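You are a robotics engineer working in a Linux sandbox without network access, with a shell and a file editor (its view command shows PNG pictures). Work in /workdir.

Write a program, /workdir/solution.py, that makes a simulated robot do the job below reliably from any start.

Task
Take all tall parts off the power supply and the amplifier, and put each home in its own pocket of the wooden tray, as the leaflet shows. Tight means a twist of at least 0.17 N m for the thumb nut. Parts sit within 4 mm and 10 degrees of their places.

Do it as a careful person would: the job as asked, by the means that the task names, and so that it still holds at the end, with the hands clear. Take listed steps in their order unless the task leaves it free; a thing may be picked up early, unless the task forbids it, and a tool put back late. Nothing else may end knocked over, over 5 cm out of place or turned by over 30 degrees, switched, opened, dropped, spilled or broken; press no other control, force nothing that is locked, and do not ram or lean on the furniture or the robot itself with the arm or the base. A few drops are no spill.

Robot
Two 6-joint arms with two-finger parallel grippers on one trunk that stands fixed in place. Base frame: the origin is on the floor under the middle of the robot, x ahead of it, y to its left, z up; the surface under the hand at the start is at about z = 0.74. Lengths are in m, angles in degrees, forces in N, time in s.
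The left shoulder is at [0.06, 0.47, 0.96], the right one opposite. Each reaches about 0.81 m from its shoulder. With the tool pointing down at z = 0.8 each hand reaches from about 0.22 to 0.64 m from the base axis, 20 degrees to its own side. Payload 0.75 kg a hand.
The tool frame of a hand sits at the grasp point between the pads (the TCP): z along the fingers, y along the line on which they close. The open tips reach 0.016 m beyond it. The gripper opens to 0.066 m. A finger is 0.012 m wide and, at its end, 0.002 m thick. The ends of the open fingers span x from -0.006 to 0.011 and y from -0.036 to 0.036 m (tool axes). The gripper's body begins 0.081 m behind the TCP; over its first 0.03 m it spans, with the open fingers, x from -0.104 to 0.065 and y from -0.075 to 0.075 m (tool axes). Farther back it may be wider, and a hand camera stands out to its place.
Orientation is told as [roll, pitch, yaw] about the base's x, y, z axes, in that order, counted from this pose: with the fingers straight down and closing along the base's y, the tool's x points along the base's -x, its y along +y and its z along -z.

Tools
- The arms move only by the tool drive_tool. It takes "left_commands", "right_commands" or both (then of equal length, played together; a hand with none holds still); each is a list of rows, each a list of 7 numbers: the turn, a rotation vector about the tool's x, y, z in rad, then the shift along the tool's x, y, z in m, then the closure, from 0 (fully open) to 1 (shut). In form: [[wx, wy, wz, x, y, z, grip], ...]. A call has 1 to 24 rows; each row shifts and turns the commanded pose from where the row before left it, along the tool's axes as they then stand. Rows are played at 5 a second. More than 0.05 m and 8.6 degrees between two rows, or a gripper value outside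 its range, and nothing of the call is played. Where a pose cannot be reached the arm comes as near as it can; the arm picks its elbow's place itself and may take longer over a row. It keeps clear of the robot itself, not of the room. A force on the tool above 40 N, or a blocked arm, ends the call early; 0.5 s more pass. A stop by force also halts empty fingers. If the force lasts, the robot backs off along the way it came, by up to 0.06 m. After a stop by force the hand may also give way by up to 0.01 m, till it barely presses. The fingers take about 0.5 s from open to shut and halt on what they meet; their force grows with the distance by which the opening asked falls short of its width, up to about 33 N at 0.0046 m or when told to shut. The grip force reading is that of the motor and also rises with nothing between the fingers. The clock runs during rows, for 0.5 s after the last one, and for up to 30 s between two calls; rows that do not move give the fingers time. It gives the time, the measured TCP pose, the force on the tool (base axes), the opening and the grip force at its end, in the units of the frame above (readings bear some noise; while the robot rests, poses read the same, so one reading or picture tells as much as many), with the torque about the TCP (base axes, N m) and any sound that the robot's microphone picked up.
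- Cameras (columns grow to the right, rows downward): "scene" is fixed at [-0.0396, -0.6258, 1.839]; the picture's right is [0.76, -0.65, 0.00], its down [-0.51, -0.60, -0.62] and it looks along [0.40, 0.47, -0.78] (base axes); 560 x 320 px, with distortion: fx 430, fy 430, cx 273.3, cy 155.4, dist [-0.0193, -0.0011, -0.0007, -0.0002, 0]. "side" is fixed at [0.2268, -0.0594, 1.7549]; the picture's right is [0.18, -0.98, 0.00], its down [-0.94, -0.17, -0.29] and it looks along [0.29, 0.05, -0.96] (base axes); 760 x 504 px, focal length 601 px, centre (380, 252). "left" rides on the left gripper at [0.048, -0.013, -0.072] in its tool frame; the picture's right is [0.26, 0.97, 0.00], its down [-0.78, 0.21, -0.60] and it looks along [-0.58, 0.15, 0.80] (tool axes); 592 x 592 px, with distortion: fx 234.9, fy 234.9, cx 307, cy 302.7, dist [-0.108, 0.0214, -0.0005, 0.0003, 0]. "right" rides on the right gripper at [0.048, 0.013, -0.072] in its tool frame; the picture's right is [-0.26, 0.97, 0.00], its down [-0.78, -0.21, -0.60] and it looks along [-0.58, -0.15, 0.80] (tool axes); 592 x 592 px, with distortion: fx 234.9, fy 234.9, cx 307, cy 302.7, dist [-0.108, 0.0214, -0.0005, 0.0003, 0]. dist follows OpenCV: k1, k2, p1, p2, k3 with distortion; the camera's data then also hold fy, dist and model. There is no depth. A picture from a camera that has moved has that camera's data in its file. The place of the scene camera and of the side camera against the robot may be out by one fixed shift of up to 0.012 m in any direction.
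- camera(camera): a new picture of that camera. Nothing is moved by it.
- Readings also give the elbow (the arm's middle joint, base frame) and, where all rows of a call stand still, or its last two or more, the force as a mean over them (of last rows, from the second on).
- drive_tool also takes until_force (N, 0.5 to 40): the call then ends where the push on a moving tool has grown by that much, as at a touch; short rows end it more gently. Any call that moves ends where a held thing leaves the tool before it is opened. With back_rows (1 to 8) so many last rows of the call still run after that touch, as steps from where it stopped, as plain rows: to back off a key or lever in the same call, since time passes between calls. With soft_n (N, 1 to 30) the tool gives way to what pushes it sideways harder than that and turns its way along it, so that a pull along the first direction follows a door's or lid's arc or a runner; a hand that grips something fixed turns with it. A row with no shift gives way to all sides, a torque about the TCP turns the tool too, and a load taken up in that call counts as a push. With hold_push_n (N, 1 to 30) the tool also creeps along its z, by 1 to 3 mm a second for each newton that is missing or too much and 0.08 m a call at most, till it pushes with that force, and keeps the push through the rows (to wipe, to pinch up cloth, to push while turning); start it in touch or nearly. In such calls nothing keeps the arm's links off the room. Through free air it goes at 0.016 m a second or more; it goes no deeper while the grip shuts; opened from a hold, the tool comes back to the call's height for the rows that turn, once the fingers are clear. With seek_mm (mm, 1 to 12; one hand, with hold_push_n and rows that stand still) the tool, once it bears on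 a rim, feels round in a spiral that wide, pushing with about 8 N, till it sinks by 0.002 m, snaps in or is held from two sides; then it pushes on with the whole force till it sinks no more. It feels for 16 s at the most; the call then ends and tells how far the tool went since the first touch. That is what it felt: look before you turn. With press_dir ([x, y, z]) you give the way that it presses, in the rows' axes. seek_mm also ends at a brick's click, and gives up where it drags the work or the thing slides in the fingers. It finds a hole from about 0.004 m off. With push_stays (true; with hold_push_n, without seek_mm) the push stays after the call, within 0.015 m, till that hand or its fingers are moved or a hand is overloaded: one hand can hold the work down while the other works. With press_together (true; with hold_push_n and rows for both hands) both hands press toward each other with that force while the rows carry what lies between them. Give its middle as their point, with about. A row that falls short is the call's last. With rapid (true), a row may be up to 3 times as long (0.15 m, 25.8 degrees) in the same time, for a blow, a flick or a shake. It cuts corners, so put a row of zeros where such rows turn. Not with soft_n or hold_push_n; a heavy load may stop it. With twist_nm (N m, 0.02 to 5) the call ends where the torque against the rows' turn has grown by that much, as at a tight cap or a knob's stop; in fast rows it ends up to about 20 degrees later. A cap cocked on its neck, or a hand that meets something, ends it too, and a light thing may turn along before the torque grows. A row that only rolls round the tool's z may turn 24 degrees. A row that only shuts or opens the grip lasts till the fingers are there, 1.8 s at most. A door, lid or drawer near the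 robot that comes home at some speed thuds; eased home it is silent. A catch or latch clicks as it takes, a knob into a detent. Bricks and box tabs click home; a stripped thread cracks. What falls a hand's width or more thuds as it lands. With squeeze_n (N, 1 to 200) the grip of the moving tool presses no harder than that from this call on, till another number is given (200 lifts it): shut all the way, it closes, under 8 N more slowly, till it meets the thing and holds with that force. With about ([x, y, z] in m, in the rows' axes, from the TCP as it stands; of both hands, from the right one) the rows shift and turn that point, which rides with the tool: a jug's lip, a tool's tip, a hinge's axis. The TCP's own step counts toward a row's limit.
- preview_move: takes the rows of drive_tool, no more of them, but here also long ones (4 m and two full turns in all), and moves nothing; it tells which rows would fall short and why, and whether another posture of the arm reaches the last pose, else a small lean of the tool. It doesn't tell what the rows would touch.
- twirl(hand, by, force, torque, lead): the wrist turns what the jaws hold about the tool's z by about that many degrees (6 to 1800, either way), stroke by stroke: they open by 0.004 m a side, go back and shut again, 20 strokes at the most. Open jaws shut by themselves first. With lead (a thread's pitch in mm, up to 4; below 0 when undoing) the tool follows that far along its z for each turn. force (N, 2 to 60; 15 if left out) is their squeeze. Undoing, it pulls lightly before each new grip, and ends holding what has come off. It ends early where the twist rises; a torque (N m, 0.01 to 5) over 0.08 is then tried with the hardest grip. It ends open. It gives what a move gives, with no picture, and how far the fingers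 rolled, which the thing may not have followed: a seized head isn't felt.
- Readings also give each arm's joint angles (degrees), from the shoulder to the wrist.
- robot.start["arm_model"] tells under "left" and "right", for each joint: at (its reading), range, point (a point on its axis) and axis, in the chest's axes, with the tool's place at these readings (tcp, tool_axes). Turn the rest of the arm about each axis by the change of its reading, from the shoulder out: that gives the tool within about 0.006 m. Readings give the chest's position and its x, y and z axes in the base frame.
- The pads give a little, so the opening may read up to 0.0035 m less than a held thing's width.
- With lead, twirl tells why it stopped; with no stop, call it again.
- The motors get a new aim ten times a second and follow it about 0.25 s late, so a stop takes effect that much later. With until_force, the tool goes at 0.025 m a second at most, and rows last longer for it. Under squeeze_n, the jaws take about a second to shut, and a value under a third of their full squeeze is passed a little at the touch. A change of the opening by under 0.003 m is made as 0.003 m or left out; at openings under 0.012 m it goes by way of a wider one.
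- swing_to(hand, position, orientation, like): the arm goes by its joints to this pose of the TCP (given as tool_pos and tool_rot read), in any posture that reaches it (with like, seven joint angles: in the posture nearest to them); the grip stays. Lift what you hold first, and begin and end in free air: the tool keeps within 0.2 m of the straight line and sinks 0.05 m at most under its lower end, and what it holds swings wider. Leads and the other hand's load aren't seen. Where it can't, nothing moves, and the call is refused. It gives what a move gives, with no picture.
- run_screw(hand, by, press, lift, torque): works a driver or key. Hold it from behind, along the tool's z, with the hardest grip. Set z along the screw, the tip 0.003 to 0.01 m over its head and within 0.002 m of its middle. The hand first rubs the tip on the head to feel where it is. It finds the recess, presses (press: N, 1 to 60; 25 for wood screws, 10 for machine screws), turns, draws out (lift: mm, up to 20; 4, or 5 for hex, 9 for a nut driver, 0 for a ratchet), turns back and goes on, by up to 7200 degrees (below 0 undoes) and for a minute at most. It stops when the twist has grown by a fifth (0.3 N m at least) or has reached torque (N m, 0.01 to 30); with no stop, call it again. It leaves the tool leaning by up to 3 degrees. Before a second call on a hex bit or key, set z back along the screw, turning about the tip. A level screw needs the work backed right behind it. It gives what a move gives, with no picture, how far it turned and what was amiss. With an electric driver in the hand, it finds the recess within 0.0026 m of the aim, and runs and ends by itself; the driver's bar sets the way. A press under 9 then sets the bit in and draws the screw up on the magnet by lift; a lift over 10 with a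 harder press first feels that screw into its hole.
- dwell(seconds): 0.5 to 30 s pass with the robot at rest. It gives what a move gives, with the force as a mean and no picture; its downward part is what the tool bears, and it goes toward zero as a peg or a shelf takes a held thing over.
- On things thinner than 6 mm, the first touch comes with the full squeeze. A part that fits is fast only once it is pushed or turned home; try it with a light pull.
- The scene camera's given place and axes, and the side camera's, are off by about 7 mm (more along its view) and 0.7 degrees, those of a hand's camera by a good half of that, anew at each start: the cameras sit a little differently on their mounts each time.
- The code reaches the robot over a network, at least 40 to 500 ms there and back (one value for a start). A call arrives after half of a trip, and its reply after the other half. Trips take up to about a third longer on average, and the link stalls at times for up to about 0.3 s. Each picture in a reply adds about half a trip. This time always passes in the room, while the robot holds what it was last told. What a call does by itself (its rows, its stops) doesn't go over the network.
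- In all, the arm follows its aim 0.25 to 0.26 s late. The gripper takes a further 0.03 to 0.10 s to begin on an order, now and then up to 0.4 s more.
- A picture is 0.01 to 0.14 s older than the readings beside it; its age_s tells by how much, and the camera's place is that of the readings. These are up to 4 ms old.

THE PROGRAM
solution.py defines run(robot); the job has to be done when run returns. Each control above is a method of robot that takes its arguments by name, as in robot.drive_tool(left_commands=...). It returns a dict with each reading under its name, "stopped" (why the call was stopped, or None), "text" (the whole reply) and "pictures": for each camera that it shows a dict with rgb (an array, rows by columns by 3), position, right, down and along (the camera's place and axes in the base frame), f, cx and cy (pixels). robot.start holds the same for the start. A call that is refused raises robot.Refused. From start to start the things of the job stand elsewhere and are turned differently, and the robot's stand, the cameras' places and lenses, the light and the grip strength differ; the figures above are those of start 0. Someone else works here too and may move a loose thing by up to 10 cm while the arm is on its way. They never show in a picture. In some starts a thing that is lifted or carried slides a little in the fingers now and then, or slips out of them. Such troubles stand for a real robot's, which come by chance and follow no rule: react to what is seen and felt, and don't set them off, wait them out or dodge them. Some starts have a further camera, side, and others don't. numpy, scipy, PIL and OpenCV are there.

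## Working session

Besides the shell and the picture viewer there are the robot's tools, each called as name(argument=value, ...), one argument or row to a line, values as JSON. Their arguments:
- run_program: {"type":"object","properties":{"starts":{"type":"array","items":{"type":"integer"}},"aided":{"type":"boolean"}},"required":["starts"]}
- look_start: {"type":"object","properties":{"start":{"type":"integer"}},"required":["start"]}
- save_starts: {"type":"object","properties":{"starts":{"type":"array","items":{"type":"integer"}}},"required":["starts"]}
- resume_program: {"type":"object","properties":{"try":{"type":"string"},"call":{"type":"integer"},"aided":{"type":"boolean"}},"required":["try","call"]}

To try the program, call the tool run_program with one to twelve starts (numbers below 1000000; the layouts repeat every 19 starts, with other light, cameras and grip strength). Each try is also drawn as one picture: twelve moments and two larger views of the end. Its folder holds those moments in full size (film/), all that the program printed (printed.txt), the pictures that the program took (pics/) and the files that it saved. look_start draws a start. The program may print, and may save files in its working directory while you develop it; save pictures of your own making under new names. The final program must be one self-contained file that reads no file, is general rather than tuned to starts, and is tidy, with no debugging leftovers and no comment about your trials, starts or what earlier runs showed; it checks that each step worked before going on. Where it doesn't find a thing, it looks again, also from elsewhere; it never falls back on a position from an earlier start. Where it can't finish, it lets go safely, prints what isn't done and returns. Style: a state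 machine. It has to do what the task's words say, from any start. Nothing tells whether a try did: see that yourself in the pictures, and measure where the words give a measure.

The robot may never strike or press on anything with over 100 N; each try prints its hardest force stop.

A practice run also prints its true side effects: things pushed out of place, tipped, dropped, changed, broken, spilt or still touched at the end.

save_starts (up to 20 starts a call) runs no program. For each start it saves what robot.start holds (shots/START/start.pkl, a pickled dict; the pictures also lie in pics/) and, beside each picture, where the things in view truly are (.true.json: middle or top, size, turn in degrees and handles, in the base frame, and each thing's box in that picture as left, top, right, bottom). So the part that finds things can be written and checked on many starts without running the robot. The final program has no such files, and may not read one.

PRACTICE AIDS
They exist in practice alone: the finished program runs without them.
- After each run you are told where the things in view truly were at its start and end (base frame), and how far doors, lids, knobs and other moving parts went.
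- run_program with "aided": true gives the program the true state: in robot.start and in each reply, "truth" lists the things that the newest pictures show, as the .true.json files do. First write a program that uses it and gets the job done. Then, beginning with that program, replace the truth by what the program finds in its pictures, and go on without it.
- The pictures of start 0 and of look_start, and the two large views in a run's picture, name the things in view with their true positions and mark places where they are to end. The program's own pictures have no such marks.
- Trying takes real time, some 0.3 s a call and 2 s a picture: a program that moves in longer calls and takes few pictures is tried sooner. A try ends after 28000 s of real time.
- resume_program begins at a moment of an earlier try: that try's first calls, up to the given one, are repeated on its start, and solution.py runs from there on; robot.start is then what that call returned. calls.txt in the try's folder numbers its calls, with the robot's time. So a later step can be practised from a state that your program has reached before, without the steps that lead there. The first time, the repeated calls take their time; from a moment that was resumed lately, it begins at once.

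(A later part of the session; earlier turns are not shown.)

```bash
cd /workdir && cat src/b_models.py; cat src/a_geometry.py
```

```text
# ---------------------------------------------------------------- shapes of things

@dataclass
class Edges:
    """Sample points on edges.  sense is +1 where the side that 'out' points to is the
    lighter one, -1 where it is the darker one and 0 where that isn't known."""
    at: np.ndarray
    along: np.ndarray
    out: np.ndarray
    sense: np.ndarray

    def __len__(self):
        return len(self.at)

    def __getitem__(self, which):
        return Edges(self.at[which], self.along[which], self.out[which], self.sense[which])


def joined(edges):
    return Edges(*(np.concatenate([getattr(e, name) for e in edges])
                   for name in ("at", "along", "out", "sense")))


def line_edge(a, b, out, sense, step):
    """Ends and step in millimetres, as in all the shapes below."""
    a, b = np.array(a, float), np.array(b, float)
    n = max(1, round(np.linalg.norm(b - a) / step))
    share = (np.arange(n)[:, None] + 0.5) / n
    return Edges((a + (b - a) * share) * MM, np.tile(unit(b - a), (n, 1)),
                 np.tile(unit(np.array(out, float)), (n, 1)), np.full(n, sense))


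def rectangle_edge(x, y, width, depth, z, sense, step):
    corners = [(x + a * width / 2, y + b * depth / 2, z) for a, b in ((1, -1), (1, 1), (-1, 1), (-1, -1))]
    outs = ((1, 0, 0), (0, 1, 0), (-1, 0, 0), (0, -1, 0))
    return joined([line_edge(corners[i], corners[(i + 1) % 4], outs[i], sense, step) for i in range(4)])


def radials(n):
    angle = (np.arange(n) + 0.5) * 2 * math.pi / n
    return np.c_[np.cos(angle), np.sin(angle), np.zeros(n)]


def circle_edge(x, y, radius, z, sense, step):
    out = radials(max(8, round(2 * math.pi * radius / step)))
    return Edges((out * radius + (x, y, z)) * MM, np.cross(UP, out), out, np.full(len(out), sense))


def box_corners(xs, ys, zs):
    return np.array(list(itertools.product(xs, ys, zs)), float) * MM


class Box:
    """A combed box has fins, so that its edges along y don't show."""

    def __init__(self, width, depth, low, high, x=0, y=0, combed=False):
        self.ways = (0, 2) if combed else (0, 1, 2)
        self.middle = np.array([x, y, (low + high) / 2])
        self.half = np.array([width, depth, high - low]) / 2
        self.body = Convex(box_corners(*np.c_[self.middle - self.half, self.middle + self.half]))

    def edges(self, eye, step):
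        found, axes = [], np.eye(3)
        for k, a, b in itertools.product(self.ways, (1, -1), (1, -1)):
            u, v, w = axes[(k + 1) % 3] * a, axes[(k + 2) % 3] * b, axes[k] * self.half
            middle = self.middle + (u + v) * self.half
            if max((eye / MM - middle) @ u, (eye / MM - middle) @ v) > 0:
                found.append(line_edge(middle - w, middle + w, u + v, 0, step))
        return found


class Cylinder:
    def __init__(self, radius, low, high, x=0, y=0):
        self.radius, self.low, self.high, self.axis = radius, low, high, np.array([x, y, 0])
        ring = radials(16) * radius + self.axis
        self.body = Convex(np.r_[ring + UP * low, ring + UP * high] * MM)

    def edges(self, eye, step):
        found = []
        for z, face in ((self.low, -1), (self.high, 1)):
            rim = circle_edge(*self.axis[:2], self.radius, z, 0, step)
            found.append(rim[(((eye - rim.at) * rim.out).sum(1) > 0) | ((eye[2] / MM - z) * face > 0)])
        x, y, _ = eye / MM - self.axis
        if math.hypot(x, y) > self.radius:
            for s in (1, -1):
                out = rot_z(math.atan2(y, x) + s * math.acos(self.radius / math.hypot(x, y)))[:, 0]
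                foot = self.axis + out * self.radius
                found.append(line_edge(foot + UP * self.low, foot + UP * self.high, out, 0, step))
        return found


class Ring:
    """A torus lying flat."""

    def __init__(self, outer, height):
        self.tube, self.radius = height / 2, outer - height / 2
        self.body = Convex(np.concatenate([
            radials(16) * (self.radius + self.tube * math.cos(a)) + UP * self.tube * (1 + math.sin(a))
            for a in np.array([-90, -45, 0, 45, 90]) * DEG]) * MM)

    def edges(self, eye, step):
        radial = radials(round(2 * math.pi * (self.radius + self.tube) / step))
        core = radial * self.radius + UP * self.tube
        to_eye = eye / MM - core
        a, b = (to_eye * radial).sum(1), to_eye[:, 2]
        spread = np.arccos(np.minimum(1, self.tube / np.hypot(a, b)))
        angle = np.arctan2(b, a) - spread * np.sign(eye[2] / MM - self.tube)
        out = radial * np.cos(angle)[:, None] + UP * np.sin(angle)[:, None]
        at = core + out * self.tube
        return [Edges(at * MM, unit(np.cross(out, eye / MM - at)), out, np.zeros(len(at), int))]


EDGE_STEP = 2.0


class Shape:
    """A rigid thing: solids, and marks that are seen on them from above."""

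    def __init__(self, solids=(), marks=()):
        self.solids = solids
        self.marks = [joined(marks)] if marks else []
        self.bodies = [solid.body for solid in solids]

    def edges(self, eye):
        found = [m[eye[2] > m.at[:, 2]] for m in self.marks]
        for solid in self.solids:
            own = joined(solid.edges(eye, EDGE_STEP))
            for body in self.bodies:
                if body is not solid.body:
                    own = own[~body.hides(eye, own.at, -0.2 * MM)]
            found.append(own)
        return joined(found)


class Outline:
    """Edges that look the same from everywhere."""

    def __init__(self, edges):
        self.lines = joined(edges)

    def edges(self, eye):
        return self.lines


def finger_shape(gap):
    """The outline of both fingers in the tool frame."""
    lines = (((8.09, 2.74, 14), (13.93, 15.08, -15), (1, 1, 0)),
             ((-2.97, 0.23, 12), (-25.19, 6.4, -48), (-1, -1, 0)),
             ((6, -0.07, 15.1), (-1.5, -0.07, 15.1), (0, -1, 1)))
    half = np.array([0, gap / MM / 2, 0])
    return Outline([line_edge((a + half) * flip, (b + half) * flip, out * flip, 1, 2.0)
                    for a, b, out in lines for flip in np.array([(1, 1, 1), (1, -1, 1)])])


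# A finger in slices from its tip back: z, the span in x, the span in y beyond the half gap.
FINGER_SLICES = ((15.6, (-2, 8), (0, 2.4)), (-15, (-13, 14), (3, 15.1)), (-40, (-22.5, 21), (5.5, 26)),
                 (-52, (-26, 27.5), (6.5, 26)), (-81, (-25, 22), (7, 26)))
FINGER_BODIES = {s: [Convex(np.concatenate([box_corners(xs, np.array(ys) * s, [z]) for z, xs, ys in pair]))
                     for pair in (FINGER_SLICES[:3], FINGER_SLICES[2:])] for s in (1, -1)}
FINGER_TIP = np.array([3, 0, 15.6]) * MM

TABLE_Z = 0.74
TRAY_SIZE = (440, 160, 12)
TRAY_Z = TABLE_Z + TRAY_SIZE[2] * MM
POCKET_DEPTH = 6 * MM
BOARD_Z = TABLE_Z + 6.6 * MM

# Pockets in the tray's frame (x along it from the copper end, y away from the labels).
POCKETS = {
    "transformer": [(-186, 35.5, 44, 37)],
    "choke": [(-132, 35.6, 33, 27), (-84, 35.6, 33, 27)],
    "wide coil": [(-186, -26.3, 49.2, 49.2)],
    "narrow coil": [(-132, -26.2, 37.3, 37.3), (-84, -26.2, 37.3, 37.3)],
    "cover": [(-20, 43.8, 57, 51)],
    "nut": [(-20, -6.1, 18, 18), (-20, -43, 18, 18)],
    "brace": [(39, 8, 21, 123)],
    "long block": [(80, 8, 21, 59), (118, 8, 21, 59)],
    "fat capacitor": [(158, 44, 25, 25), (158, 3, 25, 25)],
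    "short block": [(158, -40, 19, 23)],
    "slim capacitor": [(196, 30, 16, 16), (196, -14, 16, 16)],
}
ALL_POCKETS = [pocket for pockets in POCKETS.values() for pocket in pockets]

# The flat chips of each board, which serve as landmarks.
CHIPS = {
    "supply": [(6.7, 75.2, 25.7, 26.4), (-21.5, 75.4, 13.3, 6.9), (53.7, 39.5, 10.1, 5.2), (8.5, 7.7, 13.6, 6.5),
               (35.5, -30.6, 13.5, 4.4), (61.7, -50.2, 12.1, 4.7), (-26.7, -68.1, 16.3, 6.0),
               (17.8, -67.3, 18.7, 18.7), (15.5, -88.7, 13.7, 5.8)],
    "amplifier": [(-27.0, 61.1, 16.3, 8.1), (30.3, 66.0, 15.3, 6.9), (-26.5, 37.8, 22.1, 22.5), (7.2, 44.1, 17.3, 6.9),
                  (43.4, 12.5, 15.5, 7.0), (-26.8, -5.8, 8.9, 5.6), (14.4, -6.7, 10.0, 5.3),
                  (-27.1, -40.2, 12.6, 4.5), (-9.6, -78.4, 24.2, 24.1)],
}
BOARD_SIZE = (163, 203)
BOARD_OF = {"left": "supply", "right": "amplifier"}


def board_shape(name):
    chips = [rectangle_edge(*chip, 1.2, 1, 2.5) for chip in CHIPS[name]]
    pads = [circle_edge(70.3 * a, 90 * b, 3.4, 0, -1, 2) for a in (1, -1) for b in (1, -1)]
    return Shape(marks=chips + pads)


LANDMARKS = {
    "tray": Shape(marks=[rectangle_edge(*pocket, 0, 1, 4.5) for pocket in ALL_POCKETS]),
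    "supply": board_shape("supply"),
    "amplifier": board_shape("amplifier"),
}
LANDMARK_Z = {"tray": TRAY_Z, "supply": BOARD_Z, "amplifier": BOARD_Z}


def cooling_block(width, length, height, fins):
    pitch = (length - 1.8) / (fins - 1)
    marks = []
    for k, s in itertools.product(range(fins - 1), (1, -1)):
        a, b = (k * pitch + 1.8 - length / 2, (k + 1) * pitch - length / 2)
        marks += [line_edge((s * 2.2, a, height), (s * width / 2, a, height), (0, 1, 0), -1, 3.5),
                  line_edge((s * 2.2, b, height), (s * width / 2, b, height), (0, -1, 0), -1, 3.5),
                  line_edge((s * 2.2, a, height), (s * 2.2, b, height), (s, 0, 0), -1, 2.5)]
    return Shape([Box(width, length, 0, height, combed=True)], marks)


@dataclass(eq=False)
class Kind:
    """A sort of part and the leaflet's step that it belongs to.

    Each grip is (heading of the tool, width, height of the pinch), in degrees and millimetres,
    the best first.  symmetry counts the turns about its axis that leave it the same, 0 if it is round.
    """
    name: str
    step: int
    shape: Shape
    grips: tuple
    symmetry: int
    tips_over: bool = True

    def corners(self):
        return Convex(np.concatenate([body.corners for body in self.shape.bodies])).corners

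    def cloud(self):
        """Points that fill the box or the drum round it."""
        low, high = self.corners.min(0), self.corners.max(0)
        points = np.array(list(itertools.product(*(np.linspace(a, b, 2 + int((b - a) / 0.012))
                                                   for a, b in zip(low, high)))))
        if not self.symmetry:
            points[:, :2] *= np.minimum(1, high[0] / (np.linalg.norm(points[:, :2], axis=1, keepdims=True) + 1e-9))
        return points

    def middle(self):
        return UP * self.corners[:, 2].max() / 2

    def turns(self):
        count = self.symmetry or 24
        return np.array([pose(rot_z(2 * math.pi * k / count)) for k in range(count)])

    def attitudes(self, step, upright_only=False):
        """The poses in which it rests on a level floor, with its middle over the origin."""
        quarter = math.pi / 2
        sides = [(np.eye(3), self.symmetry)]
        if self.tips_over and not upright_only:
            sides += [(rot_y(math.pi), self.symmetry), (rot_y(quarter), 1)]
            sides += [(rot_x(quarter), 1)] if self.symmetry else []
            sides += [(rot_y(-quarter), 1), (rot_x(-quarter), 1)] if self.symmetry == 1 else []
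        found = []
        for side, symmetry in sides:
            for yaw in np.arange(0, 2 * math.pi / symmetry - 1e-6, step) if symmetry else [0]:
                R = rot_z(yaw) @ side
                found.append(pose(R, -np.r_[(R @ self.middle)[:2], (self.corners @ R[2]).min()]))
        return np.array(found)


# Within each step the low parts come first, since tall neighbours get in the hand's way.
KINDS = {kind.name: kind for kind in (
    Kind("nut", 2, Shape([Cylinder(7.5, 0, 8.6), Cylinder(12.4, 8.6, 17.5)], [circle_edge(0, 0, 3.2, 17.5, 1, 1.5)]),
         ((0, 25, 13),), 0),
    Kind("brace", 2, Shape([Box(18, 120, 0, 8)]), ((90, 18, 6.5), (90, 18, 8)), 2, tips_over=False),
    Kind("cover", 2, Shape([Box(54, 48, 0, 43)], [rectangle_edge(x, y, 2.8, 11, 43, 1, 2.8)
                                                  for x in (-21, -14, 14, 21) for y in (-12.3, 12.3)]),
         ((0, 48, 30), (90, 54, 30)), 2),
    Kind("narrow coil", 3, Shape([Ring(16, 14.5)]), ((0, 33, 8),), 0, tips_over=False),
    Kind("wide coil", 3, Shape([Ring(22, 17.8)]), ((0, 45, 9.5),), 0, tips_over=False),
    Kind("choke", 3, Shape([Box(30, 11.4, 0, 26), Box(21, 24, 3.5, 22.8)]), ((90, 30, 16), (0, 24, 16)), 1),
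    Kind("transformer", 3, Shape([Box(41, 15, 0, 34), Box(28.5, 34, 4.5, 29.5)]), ((90, 41, 21), (0, 34, 21)), 1),
    Kind("short block", 4, cooling_block(16, 18.9, 24, 4), ((90, 16, 16), (0, 20, 16)), 2),
    Kind("slim capacitor", 4, Shape([Cylinder(6.5, 0, 25)], [circle_edge(0, 0, 4.9, 25.4, -1, 1.5)]),
         ((0, 13, 17),), 0),
    Kind("long block", 4, cooling_block(18, 54.6, 34, 9), ((90, 18, 24), (0, 56, 24)), 2),
    Kind("fat capacitor", 4, Shape([Cylinder(11, 0, 36)], [circle_edge(0, 0, 8.1, 36.4, -1, 1.5)]),
         ((0, 22, 25),), 0),
)}

# What has to come off the supply before a part is free.
HELD_BY = {"brace": "nut", "transformer": "brace"}
STUDS = [Cylinder(radius, 0, height, -38, y).body for radius, height in ((5.5, 42.4), (3, 57)) for y in (50, -50)]

# Where the parts sit on their boards: kind, x, y and the height of the foot.
SEATS = {
    "supply": [("nut", -38, 50, 50.4), ("nut", -38, -50, 50.4), ("brace", -38, 0, 42.4), ("wide coil", 45, 0, 0),
               ("choke", 45, 68, 0), ("choke", 45, -68, 0), ("transformer", -38, 0, 0)],
    "amplifier": [("narrow coil", -54, -68, 0), ("narrow coil", 54, -68, 0), ("slim capacitor", -54, -11, 0),
                  ("slim capacitor", 54, -11, 0), ("fat capacitor", 0, 16, 0), ("fat capacitor", 0, 70, 0),
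                  ("short block", 0, -45, 0), ("long block", -54, 56, 0), ("long block", 54, 56, 0)],
}

# The leaflet leans back from its lower edge, which runs along y.
LEAFLET_CORNERS = [(0, -210, 6), (0, 210, 6), (148.5, 210, 266), (148.5, -210, 266)]
LEAFLET = Outline([line_edge(LEAFLET_CORNERS[i], LEAFLET_CORNERS[(i + 1) % 4], out, -1, 8)
                   for i, out in enumerate(((-0.5, 0, -1), (0, 1, 0), (0.5, 0, 1), (0, -1, 0)))])


def outline_points(xs, ys, z, step):
    return rectangle_edge(np.mean(xs), np.mean(ys), xs[1] - xs[0], ys[1] - ys[0], z, 0, step).at


def finger_points():
    """Points on the finger on the +y side, with y counted from the half gap."""
    slices = np.array([(z, *xs, *ys) for z, xs, ys in FINGER_SLICES[::-1]])
    points = []
    for z in (15.6, 12, 8, 3, -3, -9, -15, -23, -32, -42, -52, -66):
        x0, x1, y0, y1 = (np.interp(z, slices[:, 0], slices[:, k]) for k in (1, 2, 3, 4))
        points += [(x, y1, z) for x in np.linspace(x0, x1, 3 if z > -20 else 5)] + [(x0, y0, z), (x1, y0, z)]
    return np.array(points) * MM


FINGER_POINTS = finger_points()
BODY_POINTS = np.concatenate(
    [outline_points((-37, 37), (-75, 75), z, 12) for z in (-81, -111)]
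    + [outline_points((-104, -45), (-25, 25), z, 12) for z in (-81, -125)]
    + [outline_points((40, 66), (-25, 25), z, 10) for z in (-68, -90)]
    + [outline_points((-45, 45), (-45, 45), z, 25) for z in (-160, -230)])


def both_fingers(gap):
    points = FINGER_POINTS + (0, gap / 2, 0)
    return np.r_[points, points * (1, -1, 1)]


"""Strips the power supply and the amplifier and sorts their tall parts into the tray.

The arms' readings are some millimetres and degrees off, so the program first calibrates
each arm against what its camera sees (fingers, tray, boards) and then works in that
corrected frame.  Every part is carried by a planned grasp, directly or by way of a
put-down that both hands reach, and is looked at before and after each step.
Lengths are in metres unless a table says millimetres; poses are 4 x 4 matrices.
"""
import enum
import functools
import itertools
import math
from dataclasses import dataclass

import cv2
import numpy as np
from scipy.spatial import ConvexHull
from scipy.spatial.transform import Rotation

MM = 0.001
DEG = math.pi / 180
UP = np.array([0.0, 0.0, 1.0])


# ---------------------------------------------------------------- geometry

def rot_x(a):
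    c, s = math.cos(a), math.sin(a)
    return np.array([[1, 0, 0], [0, c, -s], [0, s, c]])


def rot_y(a):
    c, s = math.cos(a), math.sin(a)
    return np.array([[c, 0, s], [0, 1, 0], [-s, 0, c]])


def rot_z(a):
    c, s = math.cos(a), math.sin(a)
    return np.array([[c, -s, 0], [s, c, 0], [0, 0, 1]])


def rot_of(vector):
    return cv2.Rodrigues(np.asarray(vector, float))[0]


def rotvec_of(R):
    return Rotation.from_matrix(R).as_rotvec()


def pose(R=None, p=(0, 0, 0)):
    T = np.eye(4)
    if R is not None:
        T[:3, :3] = R
    T[:3, 3] = p
    return T


def flat_pose(x, y, z, yaw):
    return pose(rot_z(yaw), (x, y, z))


def inv(T):
    return pose(T[:3, :3].T, -T[:3, :3].T @ T[:3, 3])


def apply(T, points):
    return points @ T[:3, :3].T + T[:3, 3]


def shifted(T, by):
    return pose(T[:3, :3], T[:3, 3] + by)


def raised(T, height):
    return shifted(T, UP * height)


def step_of(twist):
    """The small pose given by three shifts and a rotation vector."""
    return pose(rot_of(twist[3:]), twist[:3])


def twist_of(T):
    return np.r_[T[:3, 3], rotvec_of(T[:3, :3])]


def adjoint(T):
    """Carries a twist from T's own frame into the frame that T is given in."""
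    R = T[:3, :3]
    return np.block([[R, np.cross(T[:3, 3], R.T).T], [np.zeros((3, 3)), R]])


def between(A, B, share):
    turn = rotvec_of(B[:3, :3] @ A[:3, :3].T)
    return pose(rot_of(turn * share) @ A[:3, :3], A[:3, 3] + (B[:3, 3] - A[:3, 3]) * share)


def gap_between(A, B):
    """Distance and angle between two poses."""
    cosine = (np.sum(A[:3, :3] * B[:3, :3]) - 1) / 2
    return np.linalg.norm(A[:3, 3] - B[:3, 3]), math.acos(min(1.0, max(-1.0, cosine)))


def yaw_of(T):
    return math.atan2(T[1, 0], T[0, 0])


def tilt_of(T):
    return math.acos(min(1.0, max(-1.0, T[2, 2])))


def wrapped(angle, period=2 * math.pi):
    return (angle + period / 2) % period - period / 2


def unit(v):
    return v / (np.linalg.norm(v, axis=-1, keepdims=True) + 1e-12)


FINGERS_DOWN = np.diag([-1.0, 1.0, -1.0])


def tool_rotation(yaw, lean):
    """Fingers down, their tips leaning toward the heading yaw; they close level."""
    return rot_z(yaw) @ rot_y(-lean) @ FINGERS_DOWN


class Convex:
    """A convex body, for hiding edges and for keeping clear of things."""

    def __init__(self, points):
        hull = ConvexHull(points)
        self.corners = np.asarray(points, float)[hull.vertices]
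        planes = hull.equations[np.unique(hull.equations.round(5), axis=0, return_index=True)[1]]
        self.normals, self.offsets = planes[:, :3], planes[:, 3]

    def distance(self, points):
        """A lower bound of each point's distance; below zero inside."""
        return (points @ self.normals.T + self.offsets).max(-1)

    def hides(self, eye, points, margin):
        """Which points have this body, grown by the margin, between them and the eye."""
        at_eye = self.normals @ eye + self.offsets - margin
        rate = (points - eye) @ self.normals.T
        rate[np.abs(rate) < 1e-12] = 1e-12
        crossing = -at_eye / rate
        enter = np.where(rate < 0, crossing, 0).max(1)
        leave = np.where(rate > 0, crossing, 1).min(1)
        return enter < leave


# ---------------------------------------------------------------- arm kinematics

HANDS = ("left", "right")
SIDE = {"left": 1, "right": -1}
OTHER = {"left": "right", "right": "left"}
UPPER_ARM = np.array([0.05955, 0.0, 0.3])
FOREARM = 0.3
HAND_LENGTH = 0.1998
FULL_GAP = 0.066


def arm_frames(q):
    """Elbow, wrist and the rotations of forearm, wrist and tool, seen from the shoulder."""
    upper = rot_z(q[0]) @ rot_y(q[1])
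    fore = upper @ rot_y(q[2])
    rolled = fore @ rot_z(q[3])
    elbow = upper @ UPPER_ARM
    return elbow, elbow + fore[:, 2] * FOREARM, fore, rolled, rolled @ rot_y(q[4]) @ rot_z(q[5])


def forward(q):
    _, wrist, _, _, R = arm_frames(q)
    return pose(R, wrist + R[:, 2] * HAND_LENGTH)


def backward(T):
    """Joint angles (waist, shoulder, elbow, roll, pitch, spin) with the elbow up, for one pose or many."""
    wx, wy, wz = np.moveaxis(T[..., :3, 3] - T[..., :3, 2] * HAND_LENGTH, -1, 0)
    upper, crook = np.linalg.norm(UPPER_ARM), math.atan2(UPPER_ARM[0], UPPER_ARM[2])
    bend = np.arccos(np.clip((wx ** 2 + wy ** 2 + wz ** 2 - upper ** 2 - FOREARM ** 2) / (2 * upper * FOREARM),
                             -1, 0.998))
    slope = np.arctan2(np.hypot(wx, wy), wz) - np.arctan2(FOREARM * np.sin(bend), upper + FOREARM * np.cos(bend))
    waist = np.arctan2(wy, wx)
    rx, ry, rz = np.moveaxis(T[..., :3, :3], (-2, -1), (0, 1))
    outward, y = np.cos(waist) * rx + np.sin(waist) * ry, np.cos(waist) * ry - np.sin(waist) * rx
    c, s = np.cos(slope + bend), np.sin(slope + bend)
    x, z = c * outward - s * rz, s * outward + c * rz
    return np.stack([waist, slope - crook, bend + crook, np.arctan2(y[2], x[2]),
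                     np.arccos(np.clip(z[2], -1, 1)), np.arctan2(z[1], -z[0])], -1)


def gravity_torques(q):
    """About what the arm's own weight puts on each joint, in N m."""
    elbow, wrist, fore, rolled, R = arm_frames(q)
    hand = 0.8 * (R[:, 2] * 0.09 - R[:, 0] * 0.015)
    beyond_elbow = hand + 1.15 * (wrist - elbow)
    beyond_shoulder = beyond_elbow + 2.06 * elbow

    def about(moment, axis):
        return 9.81 * (moment[0] * axis[1] - moment[1] * axis[0])

    return np.array([0, about(beyond_shoulder, fore[:, 1]), about(beyond_elbow, fore[:, 1]),
                     about(hand, fore[:, 2]), about(hand, rolled[:, 1]), 0])


def camera_mount(hand):
    """Where the hand's camera is meant to sit in the tool frame."""
    s = SIDE[hand]
    along = unit(np.array([-0.576, 0.153 * s, 0.803]))
    right = unit(np.array([along[1], -along[0], 0]))
    return pose(np.c_[right, np.cross(along, right), along], (0.048, -0.013 * s, -0.072))
```

```bash
cd /workdir && cat xdev.py dev.py build.py
```

```text
# ---- development wrapper: logging, snapshots, resuming
import sys,pickle,time,os,traceback,copy
sys.path.insert(0,'/workdir')
from dev import Logged
U=np.array([1e3,1e3,1e3,1/DEG,1/DEG,1/DEG])
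LOG=open('log.txt','w'); J=[None]; R=[None]
def log(*a): print(*a,file=LOG,flush=True)
def r1(x): return ' '.join('%.1f'%v for v in x)
def wrap(cls,name,after):
    f=getattr(cls,name)
    def g(self,*a,**k):
        t=time.process_time(); r=f(self,*a,**k); after(self,r,time.process_time()-t,*a,**k); return r
    setattr(cls,name,g)
def tags(views): return [v.call for v in views]
_pic=Arm.picture
def picture(self):
    v=_pic(self); v.call=R[0].n; return v
Arm.picture=picture
REC=open('rec.pkl','wb')
def rec(what,**k): pickle.dump((what,k),REC); REC.flush()
def vinfo(v): return dict(call=v.call,hand=v.hand,pose=v.pose,tool=v.tool,gap=v.gap)
def a_fit_part(self,f,dt,part,views,guess,shift,turn):
    d=f.pose@pose(None,part.kind.middle); g=guess@pose(None,part.kind.middle)
    log('    fit',part.kind.name,tags(views),'%.2f'%f.support,f.count,'|',r1((d[:3,3]-g[:3,3])*1e3),'|',r1(rotvec_of(d[:3,:3]@g[:3,:3].T)/DEG))
    rec('fit',state=J[0].now,kind=part.kind.name,index=self.bench.parts.index(part),views=[vinfo(v) for v in views],guess=guess,fit=f.pose,support=f.support,bench=bench_state(self.bench))
wrap(Workplace,'fit_part',a_fit_part)
def a_fit_held(self,f,dt,arm,view,*a):
    P=pose(None,PINCH); t=twist_of(inv(P)@inv(view.tool)@f.pose@arm.hold.grasp@P)*U
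    log('    held',view.call,'%.2f'%f.support,f.count,'|',r1(t[:3]),'|',r1(t[3:]))
    rec('held',state=J[0].now,kind=arm.hold.kind.name,view=vinfo(view),grasp=arm.hold.grasp,fit=f.pose,support=f.support)
wrap(Workplace,'fit_held',a_fit_held)
def a_hunt(self,f,dt,part,views,middle,reach,*a):
    log('    hunt',part.kind.name,tags(views),'%.0fs'%dt,f and ('%.2f'%f.support,f.count,np.round(apply(f.pose,part.kind.middle),4).tolist(),'tilt %.0f yaw %.0f'%(tilt_of(f.pose)/DEG,yaw_of(f.pose)/DEG)))
    rec('hunt',kind=part.kind.name,index=self.bench.parts.index(part),views=[vinfo(v) for v in views],middle=middle,reach=reach,fit=f and f.pose,bench=bench_state(self.bench))
wrap(Workplace,'hunt',a_hunt)
_search=search
def search(sights,shape,guess,spread,*a,**k):
    f=_search(sights,shape,guess,spread,*a,**k)
    for n,s in LANDMARKS.items():
        if s is shape:
            D=inv(sights[0][0].pose); log('      mark',n[:4],getattr(sights[0][0],'call',''),'%.2f'%f.support,f.count,r1(twist_of(inv(guess)@f.pose)*U))
    return f
_miss=Arm.miss
def a_miss(self,m,dt,goal,point): log('      miss',r1(m*1e3),'c',R[0].n)
wrap(Arm,'miss',a_miss)
def bench_state(B): return dict(x=B.calibration.x.copy(),leaflet=B.leaflet,parts=[(p.kind.name,p.base,p.local,p.state,p.pocket,p.tries) for p in B.parts])
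def snapshot(job):
    return dict(cal=copy.deepcopy({k:v for k,v in job.calibration.__dict__.items()}),bench=bench_state(job.bench),part=job.part and job.bench.parts.index(job.part),
      arms={h:copy.deepcopy({k:v for k,v in a.__dict__.items() if k not in('robot','calibration','hold')}) for h,a in job.arms.items()})
def restore(job,d):
    job.calibration.__dict__.update(d['cal'])
    for h,a in d['arms'].items(): job.arms[h].__dict__.update(a)
    job.bench.leaflet=d['bench']['leaflet']; job.bench.parts=[Part(KINDS[n],*r) for n,*r in d['bench']['parts']]
    job.part=None if d['part'] is None else job.bench.parts[d['part']]; job.found=set(LANDMARKS)
def state_wrapper(name):
    f=getattr(Job,name)
    def g(self):
        self.now=name
        if name=='choose':
            os.makedirs('snap',exist_ok=True); pickle.dump(snapshot(self),open('snap/%d.pkl'%R[0].n,'wb'))
        log(name.upper() if name=='choose' else '  '+name,R[0].n,'t %.0f'%R[0].t)
        try: r=f(self)
        except Trouble as e: log('  !!',name,self.part and self.part.kind.name,R[0].n,e); raise
        if name=='choose' and r is State.REACH:
            L=self.leg; log('  =>',self.part.kind.name,self.part.state,L.hand,'lean',round(math.atan2(-L.grasp[2,0],-L.grasp[2,2])/DEG),'cost %.1f'%L.cost,L.pocket or np.round(L.goal[:3,3],3))
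        if name=='survey':
            for n in LANDMARKS: T=self.calibration.landmark(n); log('  ',n,np.round(T[:3,3],4),round(yaw_of(T)/DEG,2))
            T=self.bench.leaflet; log('   leaflet',T is not None and (np.round(T[:3,3],3),round(yaw_of(T)/DEG,1)))
        return r
    setattr(Job,name,g)
for s in State:
    if s is not State.DONE: state_wrapper(s.name.lower())
RESUME=None
def run(robot):
    t0=time.time(); robot=R[0]=Logged(robot,log)
    if RESUME:
        d=pickle.load(open('/workdir/runs/%s/snap/%d.pkl'%RESUME,'rb')); robot.n=RESUME[1]
        robot.start=dict(pickle.load(open('/workdir/runs/%s/log.pkl'%RESUME[0],'rb'))[2]); pickle.dump(('start',{},robot.start,''),open('log.pkl','wb')); robot._f=open('log.pkl','ab')
    job=J[0]=Job(robot)
    if RESUME:
        restore(job,d); job.survey=lambda: State.CHOOSE
    try: job.run()
    finally: log('real %.0f cpu %.0f'%(time.time()-t0,time.process_time()))
"""dev helpers: logging proxy for the robot"""
import pickle, numpy as np, time
class Logged:
    def __init__(s, robot, log=print):
        s._r=robot; s.start=robot.start; s.Refused=robot.Refused; s._f=open('log.pkl','wb'); s.n=0; s.t=0; s.log=log
        pickle.dump(('start',{},robot.start,''),s._f); s._f.flush()
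    def __getattr__(s,name):
        f=getattr(s._r,name)
        def g(**kw):
            try: r=f(**kw)
            except s.Refused as e:
                pickle.dump((name,kw,{'refused':str(e)},s.n),s._f); s._f.flush(); raise
            s.n+=1; s.t=r.get('t',s.t)
            if r.get('heard'): s.log('      heard',r['heard'],s.n)
            pickle.dump((name,kw,r,s.n),s._f); s._f.flush(); return r
        return g
def load(path):
    out=[]
    with open(path+'/log.pkl','rb') as f:
        while True:
            try: out.append(pickle.load(f))
            except EOFError: break
    return out
import glob,sys
def text(): return ''.join(open(f).read() for f in sorted(glob.glob('/workdir/src/*.py')))
if __name__=='__main__':
    s=text(); open('/workdir/lib.py','w').write(s)
    a=sys.argv[1:]
    if a:
        if a[0]!='final':
            s+='\n\n'+open('/workdir/xdev.py').read()
            if a[0]!='dev': s=s.replace('RESUME=None','RESUME=(%r,%s)'%(a[0],a[1]))
            for f in a:
                if f.endswith('.py'): s+='\n\n'+open(f).read()
        open('/workdir/solution.py','w').write(s)
```

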